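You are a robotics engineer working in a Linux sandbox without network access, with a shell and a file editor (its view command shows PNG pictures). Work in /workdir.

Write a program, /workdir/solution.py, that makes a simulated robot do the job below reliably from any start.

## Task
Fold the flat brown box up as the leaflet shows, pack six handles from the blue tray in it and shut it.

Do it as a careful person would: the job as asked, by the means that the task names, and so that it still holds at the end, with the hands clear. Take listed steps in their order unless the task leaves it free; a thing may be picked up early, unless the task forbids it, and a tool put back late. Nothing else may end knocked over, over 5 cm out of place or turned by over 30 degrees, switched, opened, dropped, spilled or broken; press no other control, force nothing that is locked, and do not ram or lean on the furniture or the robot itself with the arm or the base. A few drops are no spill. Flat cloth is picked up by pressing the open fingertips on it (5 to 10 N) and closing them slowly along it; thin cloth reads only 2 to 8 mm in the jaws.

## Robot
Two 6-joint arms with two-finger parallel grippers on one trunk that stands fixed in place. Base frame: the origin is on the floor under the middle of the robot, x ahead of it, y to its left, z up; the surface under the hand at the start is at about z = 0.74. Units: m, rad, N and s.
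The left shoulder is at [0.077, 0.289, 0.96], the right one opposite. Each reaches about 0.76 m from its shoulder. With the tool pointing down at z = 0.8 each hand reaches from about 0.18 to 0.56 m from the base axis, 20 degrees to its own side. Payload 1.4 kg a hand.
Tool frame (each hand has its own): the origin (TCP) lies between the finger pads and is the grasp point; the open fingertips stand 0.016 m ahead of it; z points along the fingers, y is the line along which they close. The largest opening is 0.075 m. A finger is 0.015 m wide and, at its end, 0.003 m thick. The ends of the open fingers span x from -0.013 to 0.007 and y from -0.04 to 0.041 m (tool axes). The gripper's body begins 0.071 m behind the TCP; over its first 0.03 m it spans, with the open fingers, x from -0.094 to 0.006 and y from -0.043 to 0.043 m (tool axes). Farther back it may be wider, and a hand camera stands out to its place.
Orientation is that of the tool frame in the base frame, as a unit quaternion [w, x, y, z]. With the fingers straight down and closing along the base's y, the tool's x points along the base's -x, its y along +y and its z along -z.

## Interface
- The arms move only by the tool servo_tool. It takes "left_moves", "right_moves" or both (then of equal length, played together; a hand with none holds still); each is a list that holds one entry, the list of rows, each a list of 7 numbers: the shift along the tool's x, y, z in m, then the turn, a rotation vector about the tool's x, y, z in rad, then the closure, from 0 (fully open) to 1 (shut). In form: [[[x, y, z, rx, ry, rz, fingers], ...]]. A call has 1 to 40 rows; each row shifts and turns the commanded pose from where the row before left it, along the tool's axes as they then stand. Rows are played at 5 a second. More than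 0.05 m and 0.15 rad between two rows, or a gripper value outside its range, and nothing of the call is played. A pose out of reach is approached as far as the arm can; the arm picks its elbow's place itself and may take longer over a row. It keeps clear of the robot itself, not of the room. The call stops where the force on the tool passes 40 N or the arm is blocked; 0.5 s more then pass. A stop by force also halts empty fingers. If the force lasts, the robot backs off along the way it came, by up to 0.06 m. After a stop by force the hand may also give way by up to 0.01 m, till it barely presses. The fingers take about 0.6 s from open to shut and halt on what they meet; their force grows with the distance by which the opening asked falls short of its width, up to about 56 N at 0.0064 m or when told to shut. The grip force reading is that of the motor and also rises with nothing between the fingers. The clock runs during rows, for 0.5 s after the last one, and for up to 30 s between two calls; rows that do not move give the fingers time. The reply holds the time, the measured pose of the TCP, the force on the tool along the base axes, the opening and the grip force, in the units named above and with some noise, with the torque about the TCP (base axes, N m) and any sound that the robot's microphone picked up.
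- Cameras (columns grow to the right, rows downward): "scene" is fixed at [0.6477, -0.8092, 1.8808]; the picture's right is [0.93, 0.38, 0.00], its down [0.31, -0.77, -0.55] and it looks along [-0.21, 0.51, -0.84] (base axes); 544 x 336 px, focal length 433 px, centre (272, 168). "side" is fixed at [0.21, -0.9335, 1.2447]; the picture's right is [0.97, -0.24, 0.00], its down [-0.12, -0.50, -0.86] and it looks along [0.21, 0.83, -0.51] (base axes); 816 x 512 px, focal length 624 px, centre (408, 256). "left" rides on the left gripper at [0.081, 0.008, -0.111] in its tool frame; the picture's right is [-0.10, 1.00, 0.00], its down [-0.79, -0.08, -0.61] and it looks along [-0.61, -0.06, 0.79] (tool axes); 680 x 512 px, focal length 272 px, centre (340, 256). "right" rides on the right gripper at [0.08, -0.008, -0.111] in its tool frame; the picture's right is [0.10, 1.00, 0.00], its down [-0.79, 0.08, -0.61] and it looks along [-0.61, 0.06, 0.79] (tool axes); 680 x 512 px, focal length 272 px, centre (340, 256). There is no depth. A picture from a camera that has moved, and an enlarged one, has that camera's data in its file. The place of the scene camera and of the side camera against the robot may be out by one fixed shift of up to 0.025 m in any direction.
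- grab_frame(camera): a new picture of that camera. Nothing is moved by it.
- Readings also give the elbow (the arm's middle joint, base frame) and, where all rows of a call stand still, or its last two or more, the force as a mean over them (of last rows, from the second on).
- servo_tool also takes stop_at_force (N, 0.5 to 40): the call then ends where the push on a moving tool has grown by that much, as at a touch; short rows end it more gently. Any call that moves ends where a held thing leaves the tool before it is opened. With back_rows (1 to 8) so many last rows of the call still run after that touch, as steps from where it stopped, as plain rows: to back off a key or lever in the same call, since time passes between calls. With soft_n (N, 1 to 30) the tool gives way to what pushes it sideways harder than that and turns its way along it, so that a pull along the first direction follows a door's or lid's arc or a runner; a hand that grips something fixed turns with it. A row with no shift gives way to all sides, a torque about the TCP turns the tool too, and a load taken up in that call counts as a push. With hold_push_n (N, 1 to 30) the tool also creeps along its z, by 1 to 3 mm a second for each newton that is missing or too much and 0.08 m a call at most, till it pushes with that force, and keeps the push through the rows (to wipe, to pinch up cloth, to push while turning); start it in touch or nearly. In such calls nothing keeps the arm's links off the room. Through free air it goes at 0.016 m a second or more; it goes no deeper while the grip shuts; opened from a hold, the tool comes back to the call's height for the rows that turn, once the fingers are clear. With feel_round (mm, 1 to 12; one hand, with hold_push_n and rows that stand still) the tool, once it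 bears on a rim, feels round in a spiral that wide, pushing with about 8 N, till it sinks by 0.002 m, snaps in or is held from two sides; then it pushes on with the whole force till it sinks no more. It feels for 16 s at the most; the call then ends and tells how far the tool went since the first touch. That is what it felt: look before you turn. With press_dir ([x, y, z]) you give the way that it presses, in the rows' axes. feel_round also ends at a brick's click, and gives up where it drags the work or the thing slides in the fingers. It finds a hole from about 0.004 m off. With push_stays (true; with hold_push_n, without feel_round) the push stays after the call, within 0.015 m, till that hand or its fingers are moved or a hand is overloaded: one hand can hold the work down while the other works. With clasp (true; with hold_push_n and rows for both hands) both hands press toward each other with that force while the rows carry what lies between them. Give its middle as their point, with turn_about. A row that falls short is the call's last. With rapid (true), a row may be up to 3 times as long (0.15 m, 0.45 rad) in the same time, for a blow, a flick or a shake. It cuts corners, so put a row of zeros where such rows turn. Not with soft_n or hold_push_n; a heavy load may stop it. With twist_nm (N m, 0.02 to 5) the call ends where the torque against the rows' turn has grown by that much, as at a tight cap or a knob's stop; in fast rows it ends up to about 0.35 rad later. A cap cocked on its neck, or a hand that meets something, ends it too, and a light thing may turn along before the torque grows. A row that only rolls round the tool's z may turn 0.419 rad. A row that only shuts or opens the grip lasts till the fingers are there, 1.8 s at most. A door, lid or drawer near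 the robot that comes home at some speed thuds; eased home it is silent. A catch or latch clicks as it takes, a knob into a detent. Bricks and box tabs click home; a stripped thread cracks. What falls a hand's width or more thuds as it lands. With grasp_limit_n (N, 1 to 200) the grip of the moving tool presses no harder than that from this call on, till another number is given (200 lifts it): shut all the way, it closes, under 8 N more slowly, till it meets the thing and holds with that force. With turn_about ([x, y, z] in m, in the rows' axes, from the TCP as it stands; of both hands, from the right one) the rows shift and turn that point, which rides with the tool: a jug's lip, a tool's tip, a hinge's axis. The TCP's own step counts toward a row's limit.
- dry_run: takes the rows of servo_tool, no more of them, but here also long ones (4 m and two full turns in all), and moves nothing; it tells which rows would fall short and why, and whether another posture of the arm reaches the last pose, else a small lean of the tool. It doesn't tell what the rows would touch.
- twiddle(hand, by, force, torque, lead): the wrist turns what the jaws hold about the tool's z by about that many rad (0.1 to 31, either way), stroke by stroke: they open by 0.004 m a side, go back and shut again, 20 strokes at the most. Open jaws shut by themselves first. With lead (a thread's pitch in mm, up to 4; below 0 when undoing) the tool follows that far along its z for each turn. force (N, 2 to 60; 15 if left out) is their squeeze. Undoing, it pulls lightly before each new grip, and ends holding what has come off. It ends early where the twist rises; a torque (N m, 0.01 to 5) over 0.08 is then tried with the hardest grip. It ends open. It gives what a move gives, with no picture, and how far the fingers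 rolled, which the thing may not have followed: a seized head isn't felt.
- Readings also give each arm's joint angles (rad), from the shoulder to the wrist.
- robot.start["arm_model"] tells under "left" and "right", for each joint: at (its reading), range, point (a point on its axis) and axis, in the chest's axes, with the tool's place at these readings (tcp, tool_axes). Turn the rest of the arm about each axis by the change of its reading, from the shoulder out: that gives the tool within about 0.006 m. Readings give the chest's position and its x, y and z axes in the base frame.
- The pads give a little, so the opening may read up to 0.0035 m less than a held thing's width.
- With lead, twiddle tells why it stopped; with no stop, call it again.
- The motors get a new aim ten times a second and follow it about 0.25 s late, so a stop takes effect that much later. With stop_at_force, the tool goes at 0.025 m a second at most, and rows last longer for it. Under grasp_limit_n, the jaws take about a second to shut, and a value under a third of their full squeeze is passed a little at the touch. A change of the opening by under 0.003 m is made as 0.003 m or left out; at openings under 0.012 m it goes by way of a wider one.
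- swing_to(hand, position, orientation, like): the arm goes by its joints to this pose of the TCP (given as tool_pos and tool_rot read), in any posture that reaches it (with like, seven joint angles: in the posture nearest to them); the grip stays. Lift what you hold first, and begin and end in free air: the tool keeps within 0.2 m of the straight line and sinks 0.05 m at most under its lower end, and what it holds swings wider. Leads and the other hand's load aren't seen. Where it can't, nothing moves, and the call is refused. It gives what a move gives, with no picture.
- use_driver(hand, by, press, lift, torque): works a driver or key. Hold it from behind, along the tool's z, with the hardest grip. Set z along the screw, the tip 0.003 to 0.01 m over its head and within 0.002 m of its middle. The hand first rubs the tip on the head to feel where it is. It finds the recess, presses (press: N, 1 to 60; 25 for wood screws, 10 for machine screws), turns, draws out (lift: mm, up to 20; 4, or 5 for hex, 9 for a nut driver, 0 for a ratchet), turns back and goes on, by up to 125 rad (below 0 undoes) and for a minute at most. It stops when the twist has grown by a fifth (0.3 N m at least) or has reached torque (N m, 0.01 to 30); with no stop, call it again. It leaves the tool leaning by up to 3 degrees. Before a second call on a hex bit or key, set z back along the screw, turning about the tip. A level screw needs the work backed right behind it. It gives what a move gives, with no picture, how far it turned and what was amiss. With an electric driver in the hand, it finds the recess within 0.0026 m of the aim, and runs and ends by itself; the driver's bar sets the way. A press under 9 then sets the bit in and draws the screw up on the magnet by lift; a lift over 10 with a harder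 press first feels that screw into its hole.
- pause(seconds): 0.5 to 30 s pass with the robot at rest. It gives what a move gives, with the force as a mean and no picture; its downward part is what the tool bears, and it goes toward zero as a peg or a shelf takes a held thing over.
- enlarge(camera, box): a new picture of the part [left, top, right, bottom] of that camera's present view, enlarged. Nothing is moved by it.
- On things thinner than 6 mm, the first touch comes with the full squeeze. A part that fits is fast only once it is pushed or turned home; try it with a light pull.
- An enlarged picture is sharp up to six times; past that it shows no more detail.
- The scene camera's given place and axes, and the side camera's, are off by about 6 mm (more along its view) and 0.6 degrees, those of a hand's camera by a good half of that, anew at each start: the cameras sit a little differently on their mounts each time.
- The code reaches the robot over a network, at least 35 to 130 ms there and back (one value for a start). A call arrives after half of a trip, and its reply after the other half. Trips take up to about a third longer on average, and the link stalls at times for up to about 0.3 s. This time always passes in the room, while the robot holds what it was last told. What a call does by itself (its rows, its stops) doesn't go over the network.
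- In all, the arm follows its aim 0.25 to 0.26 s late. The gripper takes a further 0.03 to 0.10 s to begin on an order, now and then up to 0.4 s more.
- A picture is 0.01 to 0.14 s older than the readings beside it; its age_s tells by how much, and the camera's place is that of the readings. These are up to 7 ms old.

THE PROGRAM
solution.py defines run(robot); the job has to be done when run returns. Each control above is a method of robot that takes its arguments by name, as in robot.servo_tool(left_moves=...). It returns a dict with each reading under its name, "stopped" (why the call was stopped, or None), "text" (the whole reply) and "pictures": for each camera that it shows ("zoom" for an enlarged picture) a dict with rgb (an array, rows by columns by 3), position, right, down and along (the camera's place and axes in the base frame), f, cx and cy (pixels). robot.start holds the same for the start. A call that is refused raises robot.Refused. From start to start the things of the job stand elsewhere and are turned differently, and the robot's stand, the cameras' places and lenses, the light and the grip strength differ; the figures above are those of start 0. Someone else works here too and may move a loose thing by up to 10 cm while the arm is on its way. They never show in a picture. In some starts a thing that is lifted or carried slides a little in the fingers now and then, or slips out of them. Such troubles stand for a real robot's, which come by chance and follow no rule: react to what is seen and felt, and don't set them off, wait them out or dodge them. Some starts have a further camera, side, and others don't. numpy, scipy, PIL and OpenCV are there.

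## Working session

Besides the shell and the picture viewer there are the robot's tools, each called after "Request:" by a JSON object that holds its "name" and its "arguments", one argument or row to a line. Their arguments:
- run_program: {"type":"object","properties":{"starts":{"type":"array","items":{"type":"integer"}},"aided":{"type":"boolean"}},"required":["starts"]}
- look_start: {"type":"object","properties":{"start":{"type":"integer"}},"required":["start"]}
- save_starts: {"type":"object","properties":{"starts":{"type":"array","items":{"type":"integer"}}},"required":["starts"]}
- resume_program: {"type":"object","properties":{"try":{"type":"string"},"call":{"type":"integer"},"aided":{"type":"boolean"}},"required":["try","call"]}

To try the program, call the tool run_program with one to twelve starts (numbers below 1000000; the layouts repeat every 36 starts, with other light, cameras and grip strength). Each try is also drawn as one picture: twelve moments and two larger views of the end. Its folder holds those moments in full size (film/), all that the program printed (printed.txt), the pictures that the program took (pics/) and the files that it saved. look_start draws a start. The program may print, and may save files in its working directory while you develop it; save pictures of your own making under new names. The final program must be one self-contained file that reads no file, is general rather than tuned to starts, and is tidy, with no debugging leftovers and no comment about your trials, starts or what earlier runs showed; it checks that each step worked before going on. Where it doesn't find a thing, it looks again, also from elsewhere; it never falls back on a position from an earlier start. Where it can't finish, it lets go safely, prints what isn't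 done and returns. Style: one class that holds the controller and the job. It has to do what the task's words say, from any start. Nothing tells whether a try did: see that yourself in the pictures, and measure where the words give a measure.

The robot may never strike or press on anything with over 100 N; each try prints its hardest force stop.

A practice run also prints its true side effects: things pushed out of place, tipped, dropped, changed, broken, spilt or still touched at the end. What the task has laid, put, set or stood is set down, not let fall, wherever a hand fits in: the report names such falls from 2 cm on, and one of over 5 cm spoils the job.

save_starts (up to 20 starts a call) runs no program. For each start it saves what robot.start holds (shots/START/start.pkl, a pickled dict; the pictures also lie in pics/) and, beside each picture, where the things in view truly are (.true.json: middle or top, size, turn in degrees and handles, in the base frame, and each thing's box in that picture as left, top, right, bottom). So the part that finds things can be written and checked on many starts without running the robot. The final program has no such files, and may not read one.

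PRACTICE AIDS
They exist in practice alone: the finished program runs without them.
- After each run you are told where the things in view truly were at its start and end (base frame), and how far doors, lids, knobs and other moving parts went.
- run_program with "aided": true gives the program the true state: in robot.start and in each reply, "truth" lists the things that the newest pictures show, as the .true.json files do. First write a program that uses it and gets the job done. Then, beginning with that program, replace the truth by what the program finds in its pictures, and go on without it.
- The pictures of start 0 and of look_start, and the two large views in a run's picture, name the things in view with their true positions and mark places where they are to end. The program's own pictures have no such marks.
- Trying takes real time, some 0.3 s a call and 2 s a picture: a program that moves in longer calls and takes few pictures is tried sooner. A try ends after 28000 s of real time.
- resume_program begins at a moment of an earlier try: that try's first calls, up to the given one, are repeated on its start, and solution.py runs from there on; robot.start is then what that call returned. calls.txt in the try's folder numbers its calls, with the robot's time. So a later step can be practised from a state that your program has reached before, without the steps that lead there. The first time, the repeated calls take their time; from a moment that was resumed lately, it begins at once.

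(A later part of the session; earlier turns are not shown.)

```bash
cd /workdir; cat src/c_ctl.py
```

```text
# ---------------------------------------------------------------- the controller and the job

ERRORS = {'left': slice(0, 9), 'right': slice(9, 18)}
PARK = {'left': pose([0.27, 0.27, 0.96], axes(-UP, [-1, 0, 0])), 'right': pose([0.27, -0.33, 0.96], axes(-UP, [-1, 0, 0]))}
LOCAL_SPREAD = np.r_[[0.0008] * 3, [rad(0.35)] * 3]
TRAVEL_HEIGHT, THINGS_TOP = TABLE + 0.11, TABLE + 0.032
MAP_STEP = 0.005
MAP = np.stack(np.meshgrid(np.arange(0.15, 0.8, MAP_STEP), np.arange(-0.7, 0.4, MAP_STEP), TABLE, indexing='ij'), -1)[:, :, 0]
# Where the box is best within the arms' reach (x, y, turn): for the work on its walls, and for that on its lid.
WALL_STATION, LID_STATION = A([0.39, -0.185, rad(4)]), A([0.41, -0.11, rad(-26)])
FULL_WIDTH = 75
# How far across itself an edge is sought in each round of a fit (pixels), and from where the whole box is seen.
CLOSE, ROUGH = (14, 8, 5, 3, 3), (44, 30, 20, 12, 8, 5, 3, 3)
VANTAGES = (('right', (-125, -40, 225), 0, 25), ('left', (-60, 170, 205), -60, 25))
CALIBRATION = {'right': (((0, 0, 130), -UP, [-1, 0, 0]), ((0, -30, 100), [0.3, 0, -1], [0, -1, 0]), ((0, -30, 100), [0, 0.3, -1], [-0.3, 1, 0])),
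               'left': (((0, 110, 110), [0, -0.4, -1], [-1, 0, 0]), ((0, 130, 100), [0, -0.5, -1], [-0.3, 1, 0]))}
EARS = ['far front ear', 'far back ear', 'near back ear', 'near front ear']
LID = ['back', 'lid', 'flap']
FRONT = ['front', 'rim', 'inner', 'far front ear', 'near front ear']
# Where a tab may be pinched (on the flat blank, mm), a way along its crease, and how far the fingers may lean from that way.
PINCHES = {'flap': ([(0, -284)], (1, 0), (90, 78, 102, 66, 114))}
for _side, _k in (('far', 1), ('near', -1)):
    PINCHES[_side + ' wing'] = ([(_k * 107, -231), (_k * 107, -200)], (0, 1), (0, 15, 30, 45, 60, 75))
    for _end, _j in (('front', 1), ('back', -1)):
        PINCHES['%s %s ear' % (_side, _end)] = ([(_k * 108.5, _j * 111)], (-_k, 0), (0, 12, -12, 24, 36))
# Rolling the inner wall over: the inner fingertip's x and z, the roll, the outer one's x, and the push inward and down.
ROLL_OVER = ((-15, 73, -36, 18, 5, 3), (-22, 69, -36, 18, 4.5, 4), (-26, 63, -35, 16, 4, 5.5), (-29, 56, -33, 12, 3.5, 6.5),
             (-31, 48, -29, 8, 3, 8), (-31, 40, -22, 5, 3, 8.5))
SQUEEZE = ((-31, 32, -15, 4, 8.5), (-30, 25, -8, 3, 8), (-28, 18, -2, 2, 7), (-24, 12, 0, 2, 5))
# Sliding down under the lid to its crease: the back wall's and the lid's angle, the way gone, the roll and the push.
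SLIDE_UNDER = ((7, 7, 20, -42, 1), (10, 14, 32, -46, 1), (12, 24, 48, -52, 1), (14, 35, 62, -58, 1), (16, 45, 74, -62, 1),
               (16, 52, 86, -62, 1), (15, 55, 104, -62, 1), (14, 56, 123, -62, 1.6), (13, 56, 140, -62, 2), (14, 52, 154, -62, 2.5))
# Standing the back wall up: the fingertips' x, z and roll, and their push inward and up.
STAND_UP = ((47, 34, -60, 3, 1.5), (40, 38, -58, 4, 1.5), (31, 40, -54, 4.5, 1), (21, 40, -50, 5, 0.5), (11, 39, -46, 5, 0),
            (1, 38, -42, 5, 0), (1, 38, -42, 5, 0))
# Lowering the lid: its angle, and the push ahead and down.
LOWERING = ((30, 2, 1.2), (41, 1.3, 1.8), (51, 0.8, 2.2), (59, 0.6, 2.6), (66, 0.5, 2.8), (66, 0.3, 3))
SLOTS = [(u, v) for u in (37, -37) for v in (-40, 36, -2)]

# The ways in which a hand may do a step: for each option its tip poses and its cost. The hand has to clear these points
# of card in its first poses (in all, if checked is None), and pushes with about this force in the loaded ones.
Reach = collections.namedtuple('Reach', 'hand options poses cost card checked force loaded margin',
                               defaults=(np.zeros((0, 3)), None, (0, 0, 0), slice(0), 0.008))
Choice = collections.namedtuple('Choice', 'worth option balls room free share')


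class Unfinished(Exception):
    """A step that could not be done."""


class Lost(Exception):
    """The box is not where or how it was thought to be, or a hand met something."""


class BoxPacker:
    """Moves the arms, keeps track of the box and does the job step by step."""

    def __init__(self, robot):
        self.robot, self.reading = robot, robot.start
        self.command = {hand: self.measured(hand) for hand in HANDS}
        self.width = {hand: FULL_WIDTH for hand in HANDS}
        self.trim = {hand: np.zeros(6) for hand in HANDS}
        self.local = {hand: np.zeros(6) for hand in HANDS}
        self.angles = {name: 0.0 for name in HINGES}
        self.extra = {hand: np.zeros(3) for hand in HANDS}
        self.mount, self.wood, self.grasp = {}, {}, {}
        self.clicks, self.adrift, self.calibrated = 0, set(), set()
        self.empty, self.askew, self.loose = SLOTS, [], []
        self.holder, self.chosen, self.shunned = 'left', [], collections.Counter()
        self.free = self.table_edge = None
        self.start_estimate(A([0.43, -0.18, 0]), [0.05, 0.07, 0.25])

    # ------------------------------------------------------------ what is known

    def start_estimate(self, place, spread):
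        """Sets up the estimate: each arm's errors, which nearly cancel at the work, and the box's place."""
        self.state, self.cover = np.r_[np.zeros(18), place], np.diag(np.r_[np.zeros(18), spread] ** 2)
        work = pose([place[0], place[1], TABLE + 0.02], axes(-UP, [-1, 0, 0]))
        for hand, part in ERRORS.items():
            site = work if hand == 'right' else pose([0, 0.15, 0]) @ work
            self.state[part][:6] = JOINT_OFFSET
            spread = np.diag(np.r_[JOINT_SPREAD, [0.004 if hand == 'right' else 0.012] * 3])
            spread[6:, :6] = -posture(hand, site)['J'][:3] * JOINT_SPREAD
            self.state[part][6:] = -posture(hand, site)['J'][:3] @ JOINT_OFFSET
            self.cover[part, part] = spread @ spread.T

    @property
    def B(self):
        return place_pose(self.state[-3:])

    def doubt(self, shift, turn):
        """The box may have moved by about so many millimetres and degrees."""
        self.cover[-3:, -3:] += np.diag([shift / 1000, shift / 1000, rad(turn)]) ** 2

    def measured(self, hand):
        w, x, y, z = self.reading[hand + '_tool_rot']
        return pose(self.reading[hand + '_tool_pos'], Rotation.from_quat([x, y, z, w]).as_matrix())

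    def gap(self, hand):
        return self.reading[hand + '_finger_gap'] * 1000

    def tool(self, hand):
        return nudged(true_tool(hand, self.measured(hand), self.state[ERRORS[hand]]), self.local[hand])

    def tip(self, hand):
        """The pose of the point between the fingertips, in the box frame."""
        return inv(self.B) @ self.tool(hand) @ TIP

    # ------------------------------------------------------------ moving

    def aim(self, hand, tip, force=(0, 0, 0), at=None):
        """The command that puts the fingertips at tip and lets them push there, or at another point (box frame)."""
        B, errors = self.B, self.state[ERRORS[hand]]
        T = pose(-errors[6:]) @ nudged(B @ tip @ inv(TIP), -self.local[hand]) @ inv(FINGER_SET)
        arm, force = posture(hand, T), B[:3, :3] @ force
        lever = move(B, tip[:3, 3] if at is None else at) - (B @ tip @ inv(TIP))[:3, 3]
        return forward(hand, arm['q'] - errors[:6] - sag(T, arm['J']) + self.trim[hand] + give(arm, force, lever)[0])

    def play(self, hand, path, **options):
        """Plays (command, width in millimetres) pairs, with rows put in between as needed."""
        steps, last = [], self.command[hand]
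        for target, width in path:
            step = difference(target, last)
            count = int(max(norm(step[:3]) / 0.04, norm(step[3:]) / 0.14)) + 1
            steps += [(nudged(last, step * k / count), width) for k in range(1, count + 1)]
            last, self.width[hand] = target, width
        while steps:
            poses = [self.command[hand]] + [T for T, _ in steps[:40]]
            rows = [[*map(float, difference(inv(a) @ b, np.eye(4))), float(np.clip(1 - width / FULL_WIDTH, 0, 1))]
                    for a, b, (_, width) in zip(poses, poses[1:], steps)]
            self.reading = self.robot.servo_tool(**{hand + '_moves': [rows]}, **options)
            self.clicks += self.reading['text'].count('click')
            stopped, short = self.reading['stopped'], re.search(r'\(row (\d+):.*short by ([\d.]+) m and ([\d.]+) rad', self.reading['text'])
            if stopped:
                self.command[hand] = self.measured(hand)
                if 'force' in stopped or 'blocked' in stopped:
                    raise Lost(stopped)
                return
            if not short:
                self.command[hand], steps = poses[-1], steps[40:]
                continue
            row, shift, turn = int(short[1]), float(short[2]), float(short[3])
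            back = difference(poses[row - 1], poses[row])
            self.command[hand] = nudged(poses[row], back * min(1, max(shift / (norm(back[:3]) + 1e-6), turn / (norm(back[3:]) + 0.05))))
            self.adrift.add(hand)
            if shift > 0.008 or turn > 0.06:
                raise Lost('out of reach')
            return self.play(hand, steps[row:], **options)

    def go(self, hand, *commands, width=None, rest=0, **options):
        width = self.width[hand] if width is None else width
        self.play(hand, [(T, width) for T in commands + commands[-1:] * rest], **options)

    def grip(self, hand, width, **options):
        self.go(hand, self.command[hand], width=width, **options)

    def wait(self, seconds):
        self.reading = self.robot.pause(seconds=seconds)

    def glide(self, hand, target):
        """Commands that slow down on the way to the target."""
        return [nudged(self.command[hand], difference(target, self.command[hand]) * share) for share in (0.45, 0.72, 0.88, 0.96, 1)]

    def travel(self, hand, target, width=None, height=TRAVEL_HEIGHT):
        """Goes through free air to a command: up, across by the joints, and down."""
        lag = difference(self.measured(hand), self.command[hand])
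        if norm(lag[3:]) > rad(1.5) or norm(lag[:3]) > 0.02:
            self.command[hand] = self.measured(hand)
        other, ways = HANDS[hand == 'left'], []
        card = self.card_balls(self.card())
        others = A([arm_balls(other, T) for T in (self.measured(other), self.command[other])])
        for rise in (0, 0.04, 0.08, 0.13):
            lifted = lambda T: eased(hand, raised(T, max(0.0, height + rise - T[2, 3]) * 1000))
            q0, q1 = posture(hand, lifted(self.command[hand]))['q'], posture(hand, lifted(target))['q']
            count = int(max(abs(q1 - q0).max() / 0.11, norm(target[:3, 3] - self.command[hand][:3, 3]) / 0.04)) + 1
            across = [lifted(forward(hand, q0 + (q1 - q0) * k / count)) for k in range(count + 1)]
            balls = A([arm_balls(hand, T) for T in across])
            ways.append((min(0.012, clearance(balls, card), arm_clearance(balls, others), body_clearance(balls)) - rise / 100, across))
            if ways[-1][0] > 0.01:
                break
        free, across = max(ways, key=lambda way: way[0])
        if free < 0.004:
            self.note('tight', None, hand, round(free * 1000))
        self.go(hand, *across, target, width=width, rest=1)
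        if hand in self.adrift:
            self.reset_command(hand, target)

    def reset_command(self, hand, target):
        """After a row has fallen short, the command is not known exactly; a swing in free air sets it anew."""
        try:
            self.reading = self.robot.swing_to(hand=hand, position=target[:3, 3].tolist(),
                                               orientation=np.roll(Rotation.from_matrix(target[:3, :3]).as_quat(), 1).tolist())
            self.adrift.discard(hand)
        except self.robot.Refused:
            pass

    def approach(self, hand, tip, width, height=TRAVEL_HEIGHT):
        self.trim[hand], self.extra[hand] = np.zeros(6), np.zeros(3)
        self.travel(hand, self.aim(hand, inv(self.B) @ eased(hand, self.B @ tip @ inv(TIP)) @ TIP), width, height)

    def settle(self, hand, tip):
        """Goes to a pose in free air and takes out what the joints' friction leaves of the way."""
        self.go(hand, *self.glide(hand, self.aim(hand, tip)))
        for _ in range(2):
            miss = difference(tip, self.tip(hand))
            if norm(miss[:2]) < 0.0012 and abs(miss[2]) < 0.003 and norm(miss[3:]) < rad(0.6):
                break
            wanted = posture(hand, self.aim(hand, tip))['q'] - self.trim[hand]
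            self.trim[hand] += np.clip(0.7 * (wanted - posture(hand, self.measured(hand))['q']), -0.05, 0.05)
            self.go(hand, self.aim(hand, tip), rest=1)

    def follow(self, hand, tip, at, width, force, limit=4, through=None, **options):
        """One step against springy card: pushes at a point, and learns how much more force the next step needs."""
        self.play(hand, [(self.aim(hand, tip, force + self.extra[hand], at if through is None else through), width)] * 2, **options)
        T = self.B @ tip @ inv(TIP)
        J = posture(hand, T)['J']
        J = self.B[:3, :3].T @ (J[:3] + cross(J[3:].T, move(self.B, at) - T[:3, 3]).T)
        miss = at - move(self.tip(hand) @ inv(tip), at)
        self.note('follow', hand, np.round(force + self.extra[hand], 1), np.round(miss * 1000))
        extra = 0.8 * self.extra[hand] + 0.6 * np.linalg.solve(J / STIFFNESS @ J.T, miss)
        self.extra[hand] = extra * min(1, limit / norm(extra))
        return miss

    def lift_off(self, hand, height):
        """Takes a pressing hand straight up from where it really is."""
        tip = self.tip(hand)
        self.go(hand, self.aim(hand, raised(tip, 6)), eased(hand, self.aim(hand, raised(tip, height))), rest=1)

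    def park(self, hand):
        if norm(difference(self.command[hand], PARK[hand])) > 0.01:
            self.travel(hand, PARK[hand], FULL_WIDTH)

    # ------------------------------------------------------------ planning

    def card(self, without=(), **angles):
        """Points on the card as it is folded now, or with some hinges at other angles (box frame)."""
        panels = panel_poses(np.eye(4), dict(self.angles, **angles))
        return np.vstack([move(panels[name], PANEL_POINTS[name]) for name in NAMES if name not in without or name == 'base'])

    def card_balls(self, card):
        """Balls at those points of card that stand above the table."""
        return np.c_[move(self.B, card), np.full(len(card), CARD / 2)][card[:, 2] > 0.012]

    def room_on_table(self, balls):
        """How far an arm stays, but for its fingers, from the things that stand on the table."""
        balls = balls[..., 7:, :].reshape(-1, 4)
        beside = map_coordinates(self.free, (balls[:, :2] - MAP[0, 0, :2]).T / MAP_STEP, order=1, mode='nearest')
        return float((np.hypot(np.maximum(beside, 0), np.maximum(balls[:, 2] - THINGS_TOP, 0)) - balls[:, 3]).min())

    def rate(self, reach, within):
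        """The options that are worth nearly as much as the best, by the room they leave to joint limits and card."""
        card, rated, choices = self.card_balls(reach.card), [], []
        for option in reach.options:
            tips = A(reach.poses(option))
            room = joint_angles(reach.hand, self.B @ tips @ inv(TIP))[1].min()
            rated.append((min(room, 0.25) + min(room - 0.08, 0) * 5 - reach.cost(option)
                          - 0.12 * self.shunned[reach.hand, option], option, tips, room))
        for worth, option, tips, room in sorted(rated, key=lambda entry: -entry[0]):
            if choices and worth < max(choice.worth for choice in choices) - within:
                break
            tools, force = self.B @ tips @ inv(TIP), self.B[:3, :3] @ reach.force
            arms = [posture(reach.hand, T) for T in tools[reach.loaded]]
            gives = [give(arm, force, [0, 0, -0.016]) for arm in arms]
            pushed = [forward(reach.hand, arm['q'] + lead) for arm, (lead, _) in zip(arms, gives)]
            balls = A([arm_balls(reach.hand, T) for T in [*tools, *pushed]])
            real = balls[:len(tips)]
            free = min(clearance(real[:reach.checked], card) - reach.margin, min(body_clearance(real), self.room_on_table(real)) - 0.008)
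            share = min([1] + [share for _, share in gives])
            choices.append(Choice(worth + min(free, 0) * 25 + min(free + 0.005, 0) * 50 + share - 1, option, balls, room, free, share))
        return sorted(choices, key=lambda choice: -choice.worth)

    def choose(self, reach):
        best = self.rate(reach, 0)[0]
        self.note('choose', reach.hand, best.option, 'room %.2f free %.0f' % (best.room, best.free * 1000))
        self.chosen = [(reach.hand, best.option)]
        return best.option

    def choose_both(self, first, second, cost=lambda one, two: 0):
        """The best options for two hands that work together and have to keep clear of each other."""
        pairs = [(one.worth + two.worth - cost(one.option, two.option), one, two)
                 for one, two in itertools.product(self.rate(first, 0.4), self.rate(second, 0.4))]
        best = (-np.inf,)
        for worth, one, two in sorted(pairs, key=lambda pair: -pair[0]):
            if worth > best[0]:
                free = arm_clearance(one.balls, two.balls)
                best = max(best, (worth + min(free - 0.025, 0) * 10 + min(free - 0.01, 0) * 20, one, two, free), key=lambda pair: pair[0])
        self.best = best
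        for reach, choice in zip((first, second), best[1:]):
            self.note('choose', reach.hand, choice.option, 'room %.2f free %.0f apart %.0f share %.2f' % (choice.room, choice.free * 1000, best[3] * 1000, choice.share))
        self.chosen = [(first.hand, best[1].option), (second.hand, best[2].option)]
        return best[1].option, best[2].option

    def arrange(self, station, bearing=(), swept=(), slack=0.025):
        """Brings the box as near to a station as the table and the things on it allow, unless it is about there.

        The points in bearing will be pressed on, and those in swept must be free for a finger (mm).
        """
        def spread(points, places):
            turned = (points[:, 0] + 1j * points[:, 1]) * np.exp(1j * places[:, 2:]) + places[:, :1] + 1j * places[:, 1:2]
            return np.stack([turned.real, turned.imag])

        def gaps(points, places):
            cells = (spread(points, places) - MAP[0, 0, :2, None, None]) / MAP_STEP
            return map_coordinates(self.free, cells, order=1).min(1, initial=1)

        def better_place():
            turns = rad(np.arange(-30, 21, 2)) if self.standing_sides() else here[:, 2]
            places = A(list(itertools.product(np.arange(0.36, 0.53, 0.01), np.arange(-0.32, -0.05, 0.01), turns)))
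            places = places[(borne(places) > 0.004) & (gaps(np.vstack([outline, swept]), places) > 0.013)]
            for share in (0.15, 0.3, 0.5, 0.75):
                places = places[gaps(outline, here + (places - here) * share) > min(0.01, gaps(outline, here)[0] - 0.003)]
            fine = borne(here)[0] > 0 and gaps(swept, here)[0] > 0.008
            if len(places) and not (fine and distance(here)[0] < distance(places).min() + slack):
                return places[distance(places).argmin()]

        here, card = self.state[None, -3:].copy(), self.card()[::2]
        outline, swept = card[card[:, 2] < 0.04, :2], A(swept).reshape(-1, 2) / 1000
        borne = lambda places: spread(A([(-35, 70), (-25, -80), *bearing]) / 1000, places)[0].min(1) - self.table_edge
        distance = lambda places: norm((places - station) * [1, 1, 0.3], axis=1) + abs(places[:, 2] - station[2]) * 0.1
        if len(swept) or better_place() is not None:
            self.survey()
            place = better_place()
            if place is not None:
                self.note('arrange', None, np.round(here[0] * [1000, 1000, 57.3]), np.round(place * [1000, 1000, 57.3]))
                self.carry(place)

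    def note(self, *words):
        pass

    # ------------------------------------------------------------ looking

    def picture(self, hand):
        view, gap = colours(self.robot.grab_frame(camera=hand)['pictures'][hand]), self.gap(hand) / 1000
        if hand not in self.mount:
            self.mount[hand] = fit_mount(view, inv(self.measured(hand)) @ camera_pose(view), gap)
            self.wood[hand] = wood_colour(view)
        return dict(prepare(view, self.wood[hand], self.mount[hand], gap), hand=hand, tool=self.measured(hand))

    def cameras(self, views, state=None):
        """The cameras' poses for a state that begins with the tool's passing error in each view."""
        state = np.r_[np.zeros(6 * len(views)), self.state] if state is None else state
        return [nudged(true_tool(view['hand'], view['tool'], state[-21:][ERRORS[view['hand']]]), state[6 * k:6 * k + 6])
                @ self.mount[view['hand']] for k, view in enumerate(views)]

    def fit(self, views, place, angles, hinges, reaches):
        """Fits the box to pictures from a guess, and tells how well the outcome explains them."""
        state = np.r_[np.zeros(6 * len(views)), self.state[:-3], place]
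        cover, jump = np.diag(np.r_[np.tile(LOCAL_SPREAD, len(views)) ** 2, np.zeros(21)]), place - self.state[-3:]
        cover[-21:, -21:] = self.cover
        cover[-3:, -3:] += np.diag(jump ** 2 + norm(jump[:2]) ** 2 * A([0.3, 0.3, 10]))
        parents = [parent for name in hinges for parent in PANELS[name]['chain']]
        free = {name: 8 if name in hinges else 3 if name in parents else 0.5 + (angles[name] > 5) for name in HINGES}
        found = fit_box(views, lambda x: self.cameras(views, x), state, cover, angles, free, reaches)
        shots, box = list(zip(views, self.cameras(views, found['state']))), (place_pose(found['state'][-3:]), found['angles'])
        return dict(found, hinges=hinges, shots=shots, score=sum(area_score(*shot, *box) + edge_score(*shot, *box, None, 2) for shot in shots))

    def interpret(self, views, start, hinges, reaches):
        """The state of the box that explains the pictures best, near this place and with any angles of these hinges."""
        best, score = self.fit(views, start, self.angles, hinges, reaches), lambda found: found['score']
        for _ in range(3):
            shots, place = best['shots'], best['state'][-3:]
            angles = scan_hinges(shots, place_pose(place), best['angles'], hinges)
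            guesses = [(start, angles)] * (angles != best['angles'])
            if best['share'] < 0.85:
                near = [place + A(step) * [0.007, 0.007, rad(3)] for step in itertools.product((0, -1, 1, -2, 2), repeat=3)]
                near.sort(key=lambda tried: 300 * norm((tried - place) * [1, 1, 0.1])
                          - sum(area_score(*shot, place_pose(tried), angles) for shot in shots))
                guesses += [(tried, known) for tried in near[:3] for known in [self.angles] + [angles] * bool(hinges)]
            other = max([best] + [self.fit(views, *guess, hinges, reaches) for guess in guesses], key=score)
            if score(other) < score(best) + 2:
                break
            best = other
        return best

    def accept(self, views, found):
        """Takes over a fit, if enough of the box's edges are where it puts them."""
        self.note('seen', None, views, found['hinges'], found)
        if found['share'] < 0.5 or found['good'] < 25:
            raise Lost('the box is not seen as expected')
        self.local.update({view['hand']: found['state'][6 * k:6 * k + 6] for k, view in enumerate(views)})
        self.state, self.cover, self.angles = found['state'][-21:], found['cover'][-21:, -21:], found['angles']

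    def look(self, hand, hinges=(), reaches=CLOSE):
        """Corrects the box's place and its hinges' angles by a picture from where the hand is."""
        views, before = [self.picture(hand)], self.state[-3:].copy()
        self.accept(views, self.interpret(views, before, hinges, reaches))
        if norm((self.state[-3:] - before) * [1, 1, 0.15]) > 0.03 and reaches == CLOSE:
            raise Lost('the box has moved')

    def view_from(self, hand, point, heading, pitch):
        """A picture with the fingertips at a point (box frame, mm), leaning toward a heading."""
        self.park(HANDS[hand == 'left'])
        self.approach(hand, pose(mm(*point), rot(UP * rad(heading)) @ rot([0, -rad(pitch), 0]) @ axes(-UP, [-1, 0, 0])), FULL_WIDTH)
        return self.picture(hand)

    def search(self, views, hinges):
        """The best fit from where the box was last and from wherever else the pictures show much card."""
        last = self.state[-3:]
        fits = [self.interpret(views, last, hinges, ROUGH)]
        if fits[0]['share'] < 0.8 or fits[0]['good'] < 100:
            places = scan_places(list(zip(views, self.cameras(views))), self.card(), last[2])
            fits += [self.interpret(views, place, hinges, ROUGH) for place in places]
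        return max(fits, key=lambda found: found['score'] - norm((found['state'][-3:] - last) * [60, 60, 15]))

    def inspect(self, hinges):
        """Looks for the box from high above, and from elsewhere if it is not found; both hands look once their errors are known."""
        for shift in ((0, 0, 0), (20, -90, 0), (50, 80, 0)):
            views = [self.view_from(hand, np.add(point, shift), *lean) for hand, point, *lean in VANTAGES
                     if hand == 'right' or hand in self.calibrated]
            self.doubt(6, 3)
            try:
                return self.accept(views, self.search(views, hinges))
            except Lost:
                hinges = [name for name in HINGES if name in hinges or self.angles[name] > 5]
        raise Unfinished('the box is not found')

    def overlook(self, hand, x, y, pitch):
        """A picture from high above, and the camera's pose."""
        self.travel(hand, eased(hand, pose([x, y, TABLE + 0.22], rot([0, -rad(pitch), 0]) @ axes(-UP, [-1, 0, 0]))), FULL_WIDTH)
        view = self.picture(hand)
        return view, self.cameras([view])[0]

    def survey(self):
        """Maps how far each spot of the table is from the things that stand on it, and finds the table's near edge."""
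        seen = {key: np.zeros(MAP.shape[:2], bool) for key in ('brown', 'blue', 'wood')}
        base = move(self.B, mm(*itertools.product((-60, -30, 0, 30, 60), (-50, -25, 0, 25), (3,))))
        self.park('left')
        for hand, x, y, pitch in (('right', 0.42, -0.38, 22), ('right', 0.32, -0.22, 0), ('right', 0.42, -0.2, 22), ('left', 0.40, 0.08, 12)):
            view, C = self.overlook(hand, x, y, pitch)
            card = pixels(view, C, base)
            card = sample(view['warmth'], card)[sample(view['brown'], card, 0) > 0]
            view['wood'] = view['warmth'] > (0.85 * np.median(card) if len(card) > 5 else np.inf)
            for key in seen:
                seen[key] |= sample(view[key], pixels(view, C, MAP), 0) > 0
        self.park('left')
        xs, ys = MAP[:, 0, 0], MAP[0, :, 1]
        if self.table_edge is None:
            self.table_edge = min(xs[np.argmax(seen['wood'][:, (ys > -0.45) & (ys < 0.05)].mean(1) > 0.7)], self.state[-3] - 0.12)
        free = cv2.morphologyEx(seen['brown'].astype(np.uint8), cv2.MORPH_CLOSE, np.ones((3, 3))) | (MAP[..., 0] < self.table_edge + 0.03)
        free = (free & ~seen['blue']).astype(np.uint8)
        self.free = (cv2.distanceTransform(free, cv2.DIST_L2, 5) - cv2.distanceTransform(1 - free, cv2.DIST_L2, 5)) * MAP_STEP
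        self.note('survey', None, round(self.table_edge, 3))

    def calibrate(self, hand, *views):
        """Looks at the blank from several sides, which tells an arm's errors."""
        self.park(HANDS[hand == 'left'])
        for point, z, x in views:
            self.approach(hand, pose(mm(*point), axes(z, x)), FULL_WIDTH)
            self.look(hand, reaches=ROUGH)
        self.calibrated.add(hand)
```

```bash
cd /workdir; sed -n 1,370p src/d_job.py
```

```text
    # ------------------------------------------------------------ where the fingers go

    @staticmethod
    def crease(name, along=0.0):
        """A frame on the table under a panel's crease, with x pointing out over the panel."""
        panel = PANELS[name]
        return pose(panel['point'] * [1, 1, 0], rot(UP * panel['way'])) @ pose(mm(0, along, 0))

    def fingers_at(self, name, stance, x, z, roll, width=0):
        """Puts the inner fingertip at (x, z) in a crease's frame, and the outer one roll degrees above it.

        A stance is a place along the crease, the side that the hand faces and its lean along the crease.
        Gives the tip pose, the inner fingertip's place and the opening.
        """
        (along, side, lean), R = stance, rot([0, -rad(roll), 0])
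        crease = self.crease(name, along)
        middle = mm(x, 0, z + 6 * abs(np.sin(rad(lean)))) + R @ mm(width / 2, 0, 0)
        return crease @ pose(middle, R @ rot([rad(lean), 0, 0]) @ axes(-UP, [0, side, 0])), move(crease, mm(x, 0, z)), width

    def reach(self, hand, name, spots, leans, keys, **more):
        """The stances at a crease in which a hand may go through the keys (x, z, roll and perhaps the opening)."""
        return Reach(hand, list(itertools.product(spots, (1, -1), leans)),
                     lambda stance: [self.fingers_at(name, stance, *key)[0] for key in keys],
                     lambda stance: abs(stance[2]) / 150 + abs(stance[0] - spots[0]) / 1000,
                     **dict(dict(card=self.card([NAMES[k] for k in carried_by(name)]), loaded=slice(1, None)), **more))

    def press_on(self, hand, tip, force):
        """Comes down slowly on something from just above it, and pushes with a force (box frame)."""
        force, height = A(force, float), (self.tip(hand)[2, 3] - tip[2, 3]) * 1000
        first = force * min(1, 9 / norm(force))
        self.go(hand, *[self.aim(hand, raised(tip, z)) for z in (10, 6, 3, 0, -3, -6) if z < height],
                *[self.aim(hand, tip, first * share) for share in (0.6, 1, 1)])
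        if norm(force) > 9:
            self.go(hand, self.aim(hand, tip, (first + force) / 2), self.aim(hand, tip, force), rest=1)

    # ------------------------------------------------------------ holding and moving the box

    def pin_reach(self, spots, force, sweep=({},), leans=((0, 12), (0, 23), (0, 33), (-15, 20), (-15, 32), (-10, 40))):
        def tip(option):
            spot, lean, heading = option
            R = axes([-np.tan(rad(lean[0])), -np.tan(rad(lean[1])), -1], [np.cos(rad(heading)), np.sin(rad(heading)), 0])
            return pose(mm(*spot, 2.8 + 6 * abs(R[2, 0]) + 2.6 * abs(R[2, 1])), R)

        return Reach('left', list(itertools.product(spots, leans, (90, 135, 180, 225))),
                     lambda option: [tip(option), raised(tip(option), 45)], lambda option: norm(option[1]) / 400,
                     np.vstack([self.card(**angles) for angles in sweep]), None, force, slice(1))

    def pin(self, reach, option):
        """Holds the box down with the left hand's shut fingertips."""
        tip, self.holder = reach.poses(option)[0], 'left'
        self.approach('left', raised(tip, 45), 0)
        self.look('left')
        self.settle('left', raised(tip, 14))
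        self.press_on('left', tip, reach.force)
        self.note('pinned', 'left')

    def unpin(self):
        self.lift_off('left', 60)
        self.park('left')
        self.doubt(3, 1.5)

    def standing_sides(self):
        return [name for name in ('far side', 'near side') if self.angles[name] > 70]

    def hold_reach(self, hand, walls, spots, leans, places=(), force=(0, 0, 0), sweep=()):
        def tip(option):
            angle, middle = self.angles[option[0]], -3.4 if option[0] == 'front' else 0
            return self.fingers_at(option[0], option[1:], middle + 21 * np.cos(rad(angle)), 21, angle - 90)[0]

        return Reach(hand, list(itertools.product(walls, spots, (1, -1), leans)),
                     lambda option: [tip(option), raised(tip(option), 45)]
                     + [inv(self.B) @ place_pose(place) @ tip(option) for place in places],
                     lambda option: abs(option[3]) / 300 + abs(option[1] - spots[0]) / 500,
                     np.vstack([self.card(FRONT if 'front' in walls else walls, **angles) for angles in sweep or [{}]]), 2, force, slice(1))

    def hold(self, reach, option):
        """Takes a wall between the fingers."""
        hand = self.holder = reach.hand
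        self.approach(hand, raised(reach.poses(option)[0], 55), 36)
        self.look(hand)
        self.settle(hand, reach.poses(option)[0])
        self.grip(hand, 0, grasp_limit_n=50)
        self.note('hold', hand)
        if not 1 < self.gap(hand) < 12:
            raise Lost('no wall between the fingers')
        self.angles[option[0]] = 90
        self.grasp[hand] = reach.poses(option)[0]
        self.go(hand, self.aim(hand, self.grasp[hand]), rest=1)

    def let_go(self, hand, height=55):
        self.go(hand, self.aim(hand, self.tip(hand)))
        if 1 < self.gap(hand) < 30:
            self.grip(hand, 30)
        self.lift_off(hand, height)
        self.doubt(3, 1.5)

    def carry(self, place):
        """Draws the box over the table to another place: by a side wall, or else under a fingertip."""
        start, walls = self.state[-3:].copy(), self.standing_sides()
        count = int(norm((place - start) * [1, 1, 0.2]) / 0.01) + 1
        along = lambda tip: [inv(self.B) @ place_pose(start + (place - start) * k / count) @ tip for k in range(count + 1)]
        if walls:
            reach = self.hold_reach('right', walls, (0, 20, -20), (0, -8, 8), [place])
            self.hold(reach, self.choose(reach))
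            self.go('right', *[self.aim('right', tip) for tip in along(self.grasp['right'])], rest=1)
            self.state[-3:] = place
            self.settle('right', self.grasp['right'])
            self.let_go('right')
        else:
            at = lambda pitch: pose(mm(0, -20, 2.8 + pitch / 10), rot([0, -rad(pitch), 0]) @ axes(-UP, [-1, 0, 0]))
            tips = along(at(self.choose(Reach('right', (0, 12, 24, 36), lambda pitch: along(at(pitch)), lambda pitch: pitch / 200))))
            force = 8 * (0.4 * unit(tips[-1][:3, 3] - tips[0][:3, 3]) - UP)
            self.approach('right', raised(tips[0], 50), 0)
            self.look('right')
            self.settle('right', raised(tips[0], 14))
            self.press_on('right', tips[0], [0, 0, -8])
            self.go('right', *[self.aim('right', tip, force) for tip in tips])
            for _ in range(2):
                self.follow('right', tips[-1], tips[-1][:3, 3], 0, force, 2)
            self.lift_off('right', 70)
            self.state[-3:] = place
        self.doubt(6, 3)
        self.look('right', reaches=ROUGH)
        self.note('off', 'right', 'carried', np.round(self.state[-3:] * [1000, 1000, 57.3]))

    # ------------------------------------------------------------ the side walls

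    def side_reaches(self, name):
        """Nipping a side wall up, pushing it over, and holding the blank down meanwhile."""
        k = np.sign(PANELS[name]['point'][0])
        return [self.reach('right', name, (0, 25, -25), (0, -10, 10), ((-20, 40, -2, 75), (-20, 3, 26, 66))),
                self.reach('right', name, (0, 20, -20), (0, 10 * k, 20 * k),
                           ((53, 45, -4, -64), (50, 0, -4, -64), (20, 38, -2, -40), (-32, 14, 0, -40)), force=(-6 * k, 0, -3)),
                self.pin_reach(list(itertools.product((0, -20 * k, -40 * k), (45, 66, 84))), (2 * k, 0, -17),
                               [{name: angle} for angle in (60, 90, 115, 140)])]

    def nip_side(self, name, reach):
        """One finger stands on the base, the other one grips the flat wall's edge, and a roll of the hand bends it up."""
        def press(width, roll, force=19.5):
            tip, at, _ = self.fingers_at(name, stance, -20, 2.8, roll, width)
            return self.aim('right', tip, self.crease(name)[:3, :3] @ [-force / 14, 0, -force], at + (tip[:3, 3] - at) * 0.8 * (roll < 0))

        stance, hover = self.choose(reach), lambda z: self.fingers_at(name, stance, -20, z, -2.2, FULL_WIDTH)[0]
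        self.approach('right', hover(40), FULL_WIDTH)
        self.look('right')
        self.settle('right', hover(12))
        self.go('right', *[self.aim('right', hover(z)) for z in (9, 6, 3, 0, -3, -5)], *[press(FULL_WIDTH, -2.2, force) for force in (7, 13, 19.5)], rest=1)
        self.note('planted', 'right', name)
        self.go('right', press(68, -2.2), width=60, rest=1, grasp_limit_n=17)
        self.note('shut', 'right', name)
        self.play('right', [(press(68 - roll / 8, roll), 60) for roll in (5, 12, 19, 25, 29)]
                  + [(press(70, roll, force), 70) for roll, force in ((26, 17), (14, 12), (6, 6))])
        self.go('right', self.aim('right', hover(20)), self.aim('right', hover(40)), width=FULL_WIDTH, rest=1)
        self.doubt(3, 1.5)
        self.look('right', [name])
        self.note('off', 'right', 'nipped')

    def fold_side(self, name):
        """The left hand holds the blank down, while a right finger lifts a side wall by its edge and folds it right over."""
        nipping, pushing, pinning = self.side_reaches(name)
        self.arrange(WALL_STATION, slack=0.025 if self.standing_sides() else 0.2)
        if self.angles[name] < 7:
            return self.nip_side(name, nipping)
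        crease = self.crease(name)[:3, :3]
        stance, spot = self.choose_both(pushing, pinning, lambda stance, spot: (spot[0][1] - stance[0] * crease[1, 1]) / 400)
        finger = lambda x, z, roll=-4, width=64: self.fingers_at(name, stance, x, z, roll, -width)[:2]
        push = lambda x, z, inward, up: self.aim('right', finger(x, z)[0], crease @ [-inward, 0, up], finger(x, z)[1])
        edge = lambda angle, below: (48 * np.cos(rad(angle)), max(0, 48 * np.sin(rad(angle)) - below))
        self.approach('right', finger(edge(self.angles[name], 0)[0] + 6, edge(self.angles[name], -25)[1])[0], 64)
        self.pin(pinning, spot)
        self.look('right')
        angle = self.angles[name]
        x, z = edge(angle, 12)
        self.settle('right', finger(x + 5, z + 9)[0])
        self.go('right', *[push(x + 5, z + rise, 0, 0) for rise in (5, 2, -1)], push(x + 4, z, 0, -3 * (z == 0)))
        if angle < 45:
            self.go('right', *[push(x, z, inward, -2.5 * (z == 0)) for inward in (2, 4, 5.5, 5.5)],
                    *[push(*edge(a, 48 * np.sin(rad(angle)) - z), 5.5, 1) for a in np.linspace(angle, 55, 6)[1:]])
            self.note('st', 'right', 'lifted')
            self.angles[name] = 65
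            self.doubt(3, 1.5)
            self.look('right', [name])
            if self.angles[name] < 35:
                raise Lost('the wall has not come up')
        for a, below, inward in ((62, 8, 4), (76, 11, 4.5), (90, 12, 5)):
            if a > self.angles[name]:
                self.follow('right', *finger(*edge(a, below), -2, 40), 40, crease @ [-inward, 0, 0])
        for a, force in ((105, 4.8), (120, 5.5), (133, 7), (143, 9), (144, 9.5)):
            self.follow('right', *finger(*behind((37,), (a,), 0, -100), 0, 40), 40, crease @ A([-np.sin(rad(a)), 0, np.cos(rad(a))]) * force, 3)
        self.note('st', 'right', 'over')
        self.wait(4)
        self.go('right', *[self.aim('right', finger(*behind((39,), (a,), 0, -100), 0, 40)[0], [0, 0, -force])
                           for a, force in ((140, 4), (130, 2), (115, 0), (95, 0), (72, 0))])
        self.lift_off('right', 55)
        self.unpin()
        self.angles[name] = 82
        self.look('right', [name])
        self.note('off', 'right', name)

    # ------------------------------------------------------------ the ears, the wings and the flap

    def pinch(self, name, grasp, angle, **angles):
        """The tip pose that pinches a tab which is folded to this angle: at a point, facing a side and with a lean."""
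        (point, side, lean), out, way = grasp, rot(UP * PANELS[name]['way'])[:, 0], A([*PINCHES[name][1], 0])
        M, c, s = panel_poses(np.eye(4), dict(self.angles, **angles, **{name: angle}))[name], np.cos(rad(lean)), np.sin(rad(lean))
        return M @ pose(mm(*point, 1.4), axes(way * c - out * s, side * (out * c + way * s)))

    def twist_reach(self, name, leads, ends, **angles):
        """The ways to pinch a tab, with the jaws turned ahead of it by one of the leads, and to turn it to one of the ends."""
        def poses(option):
            grasp, lead, end = option
            tips = [turn_about(pivot, shaft * rad(angle)) @ flat[grasp] for angle in np.linspace(now + lead, end, 5)]
            return [tips[0] @ pose(mm(0, 0, -45))] + tips

        (points, _, leans), now = PINCHES[name], self.angles[name]
        parent = panel_poses(np.eye(4), dict(self.angles, **angles))[PANELS[name]['parent']]
        pivot, shaft = move(parent, PANELS[name]['point']), parent[:3, :3] @ PANELS[name]['axis']
        flat = {grasp: self.pinch(name, grasp, 0, **angles) for grasp in itertools.product(points, (1, -1), leans)}
        return Reach('right', list(itertools.product(flat, leads, ends)), poses,
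                     lambda option: abs(option[0][2] - leans[0]) / 400 + option[1] / 120 + np.interp(ends[0] - option[2], (0, 7, 17, 77), (0, 0.1, 0.4, 0.7)),
                     self.card([name], **angles), None, (0, 0, -12 * (name in EARS)), slice(1, None), 0.001)

    def twist(self, name, twisting, pinning, **held):
        """The left hand holds the box down, while the right one pinches a tab and turns it past where it is to rest."""
        (grasp, lead, end), spot = self.choose_both(twisting, pinning)
        start = self.angles[name] + lead
        at = lambda angle, **angles: self.pinch(name, grasp, angle, **angles)
        before = lambda back: pose(at(self.angles[name])[:3, 3], at(start)[:3, :3]) @ pose(mm(0, 0, -back))
        self.park('left')
        self.approach('right', before(50), 36)
        self.pin(pinning, spot)
        self.look('right')
        self.settle('right', before(30))
        self.settle('right', before(0))
        self.grip('right', 0, grasp_limit_n=40)
        self.note('pinch', 'right', name)
        pinched = self.gap('right') > 1
        if pinched:
            bent = lambda angle: {hinge: np.interp(angle, [start, start + 40], [self.angles[hinge], held[hinge]]) for hinge in held}
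            turn = lambda a, b, step: [self.aim('right', at(angle, **bent(angle)), twisting.force) for angle in np.r_[a:b:step, b]]
            self.go('right', *turn(start, end, 7.5))
            self.wait(5)
            self.note('over', 'right', name)
            self.angles[name] = max(self.angles[name], 0.64 * (end - 13))
            self.go('right', *turn(end, max(self.angles[name], start), -8), self.aim('right', at(max(self.angles[name], start))), rest=1)
        self.grip('right', 25)
        self.go('right', *[eased('right', self.aim('right', self.tip('right') @ pose(mm(0, 0, -back)))) for back in (6, 25, 45)], rest=1)
        self.unpin()
        most = self.angles[name]
        self.look('right', [name])
        self.angles[name] = min(self.angles[name], most if pinched else np.inf)
        self.note('off', 'right', name)

    def ear_reaches(self, name):
        return [self.twist_reach(name, (0, 15), (157, 150), **{PANELS[name]['parent']: 88}),
                self.pin_reach(((0, 160), (-55, 160), (55, 160), (0, 135), (-55, 135)), (0, 0, -12))]

    def fold_ear(self, name):
        self.arrange(WALL_STATION, [(-88, 73), (-88, -73)] if 'near' in name else ())
        self.twist(name, *self.ear_reaches(name), **{PANELS[name]['parent']: 88})

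    def base_pin(self):
        return self.pin_reach(list(itertools.product((0, -25, 25), (15, -5, 35))), (0, 0, -13), leans=((0, 12), (0, 23), (-15, 20), (-28, 14)))

    def wing_reaches(self, name):
        return self.twist_reach(name, (0, 10, 20), (157, 151, *range(140, int(self.angles[name]) + 70, -10))), self.base_pin()

    def fold_wing(self, name):
        """A wing turns farther than the wrist, so it may take two goes."""
        self.arrange(LID_STATION)
        self.twist(name, *self.wing_reaches(name))

    def fold_flap(self):
        self.arrange(LID_STATION)
        held = dict(back=self.angles['back'] - 8, lid=self.angles['lid'] - 7)
        self.twist('flap', self.twist_reach('flap', (0, 10), (100,), **held), self.base_pin(), **held)

    # ------------------------------------------------------------ the front wall

    def front_reaches(self, keys, curls, **more):
        walls = [name for name in ('near side', 'far side') if move(self.B, PANELS[name]['point'])[0] > self.table_edge]
        return [self.reach('left', 'front', (10,), (0, -12, 12), keys, **more),
                self.hold_reach('right', walls, (0, 22, -22), (0, -10, 10, -20, 20), force=(0, 0, -19),
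                                sweep=[dict(front=92, rim=curl, inner=curl) for curl in curls])]

    def raise_reaches(self):
        return self.front_reaches(((115, 8, -42), (87, 7, -42), (0, 73, -36)), (9,), checked=1, force=(0, -4, 0))

    def push_front(self, stance, front, rim, inner, short, roll, force):
        """One step with the shut fingers behind the inner wall."""
        total = rad(front + rim + inner)
        place = self.fingers_at('front', stance, *behind((48.2, 6.8, 45), (front, rim, inner), short, roll), roll)
        self.follow('left', *place, force * A([0, -np.sin(total), np.cos(total)]))

    def raise_front(self):
        """The right hand tips the box, so that the left one gets under the front wall and can stand it up."""
        self.arrange(WALL_STATION, swept=[(u, 200) for u in (-30, -10, 10)], slack=0.09)
        pushing, holding = self.raise_reaches()
        stance, wall = self.choose_both(pushing, holding)
        at = lambda x, z, roll=-42: self.fingers_at('front', stance, x, z, roll)[0]
        self.hold(holding, wall)
        self.approach('left', raised(at(115, 8), 40), 0)
        self.look('left')
        self.settle('left', at(115, 8))
        self.go('right', self.aim('right', turn_about(mm(0, -330, 0), [rad(4), 0, 0]) @ self.grasp['right']), rest=1)
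        self.go('left', *[self.aim('left', at(x, 7)) for x in (100, 87)])
        self.press_on('right', self.grasp['right'], [0, 0, -19])
        for front in (18, 28, 42, 58, 74, 88):
            self.push_front(stance, front, 9, 7, np.interp(front, [18, 60], [15, 25]), np.interp(front, [20, 90], [-42, -36]), 1.5)
        self.note('st', 'left')
        self.go('left', *[self.aim('left', at(x, z)) for x, z in ((20, 72), (55, 62), (85, 75), (90, 110))], rest=1)
        self.let_go('right')
        self.angles['front'] = 42
        self.look('left', ['front'])
        self.note('off', 'left')

    def roll_reaches(self):
        """Rolling the inner wall over, holding the box meanwhile, and squeezing the wall shut."""
        return [*self.front_reaches(((60, 70, -40), (-15, 73, -36, 40), (-31, 40, -22, 38)), (9, 20, 32, 45), card=self.card(FRONT), force=(0, -6, -6)),
                self.reach('left', 'front', (10,), (0, -12, 12), ((-28, 16, 0, 30), (-8, 15, 0, 10)), card=self.card(FRONT))]

    def roll_front(self):
        """Stands the front wall up, rolls the inner wall over the ears and squeezes its tabs into their slots."""
        self.arrange(LID_STATION, swept=[(u, 100) for u in (-30, -10, 10)])
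        rolling, holding, squeezing = self.roll_reaches()
        worth = {choice.option: choice.worth for choice in self.rate(squeezing, np.inf)}
        stance, wall = self.choose_both(rolling, holding, lambda stance, wall: -min(worth[stance], 0))
        jaws = lambda x, z, roll, outer: self.fingers_at('front', stance, x, z, roll, (outer - x) / np.cos(rad(roll)))
        self.hold(holding, wall)
        front, rim, inner = (self.angles[name] for name in ('front', 'rim', 'inner'))
        curled = rim + inner > 70
        x, z = behind((48.2, 6.8, 45), (front, rim, inner), 25, -40)
        tip, _, width = jaws(-12, 62, -20, 52) if curled else jaws(x + 14, z - 2, -40, x + 14)
        self.approach('left', pose(mm(0, 0 if curled else 20, 40)) @ tip, width)
        self.look('left')
        self.press_on('right', self.grasp['right'], [0, 0, -19])
        self.settle('left', tip)
        if curled:
            for key, inward in (((-20, 58, -22, 36), 1.5), ((-27, 55, -26, 20), 2.5), ((-31, 52, -29, 9), 3.5)):
                self.follow('left', *jaws(*key), A([0, -inward, -1]), grasp_limit_n=50)
        else:
            for angle in (*np.arange(front + 6, 84, 15), 90):
                self.push_front(stance, angle, max(rim, 9), max(inner, 7), 25, np.interp(angle, [20, 90], [-42, -36]), 1.5)
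            for _ in range(2):
                self.push_front(stance, 90, max(rim, 25), max(inner, 10), 23, -36, 5.5)
        for x, z, roll, outer, inward, down in ROLL_OVER[4 * curled:]:
            self.follow('left', *jaws(x, z, roll, outer), A([0, -inward, -down]), 7, grasp_limit_n=50)
        self.note('st', 'left')
        self.extra['left'][:2] = 0
        self.follow('left', *jaws(*ROLL_OVER[-1][:4]), A([0, -1.5, -8.5]), 4)
        self.let_go('right')
        self.park('right')
        self.note('save')
        self.lock_front(stance)

    def lock_front(self, stance):
        """Squeezes the doubled front wall, and then presses on its rim, till its tabs click into their slots."""
        jaws = lambda x, z, roll, outer: self.fingers_at('front', stance, x, z, roll, (outer - x) / np.cos(rad(roll)))
        for x, z, roll, outer, down in SQUEEZE:
            self.follow('left', *jaws(x, z, roll, outer), A([0, -1, -down]), 4, grasp_limit_n=50)
        self.note('st', 'left')
        upright = jaws(-3.4, 9, 0, -3.4)[0]
        for width in (20, 15, 13):
            self.state[-3:-1] += self.B[:2, 1] * (self.tip('left')[1, 3] - upright[1, 3])
            self.go('left', self.aim('left', upright, [0, 0, -1]), width=width, rest=2)
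            self.note('eased', 'left', width)
            self.grip('left', 0, rest=3, grasp_limit_n=200)
            self.note('st', 'left', self.clicks)
            if self.clicks:
```

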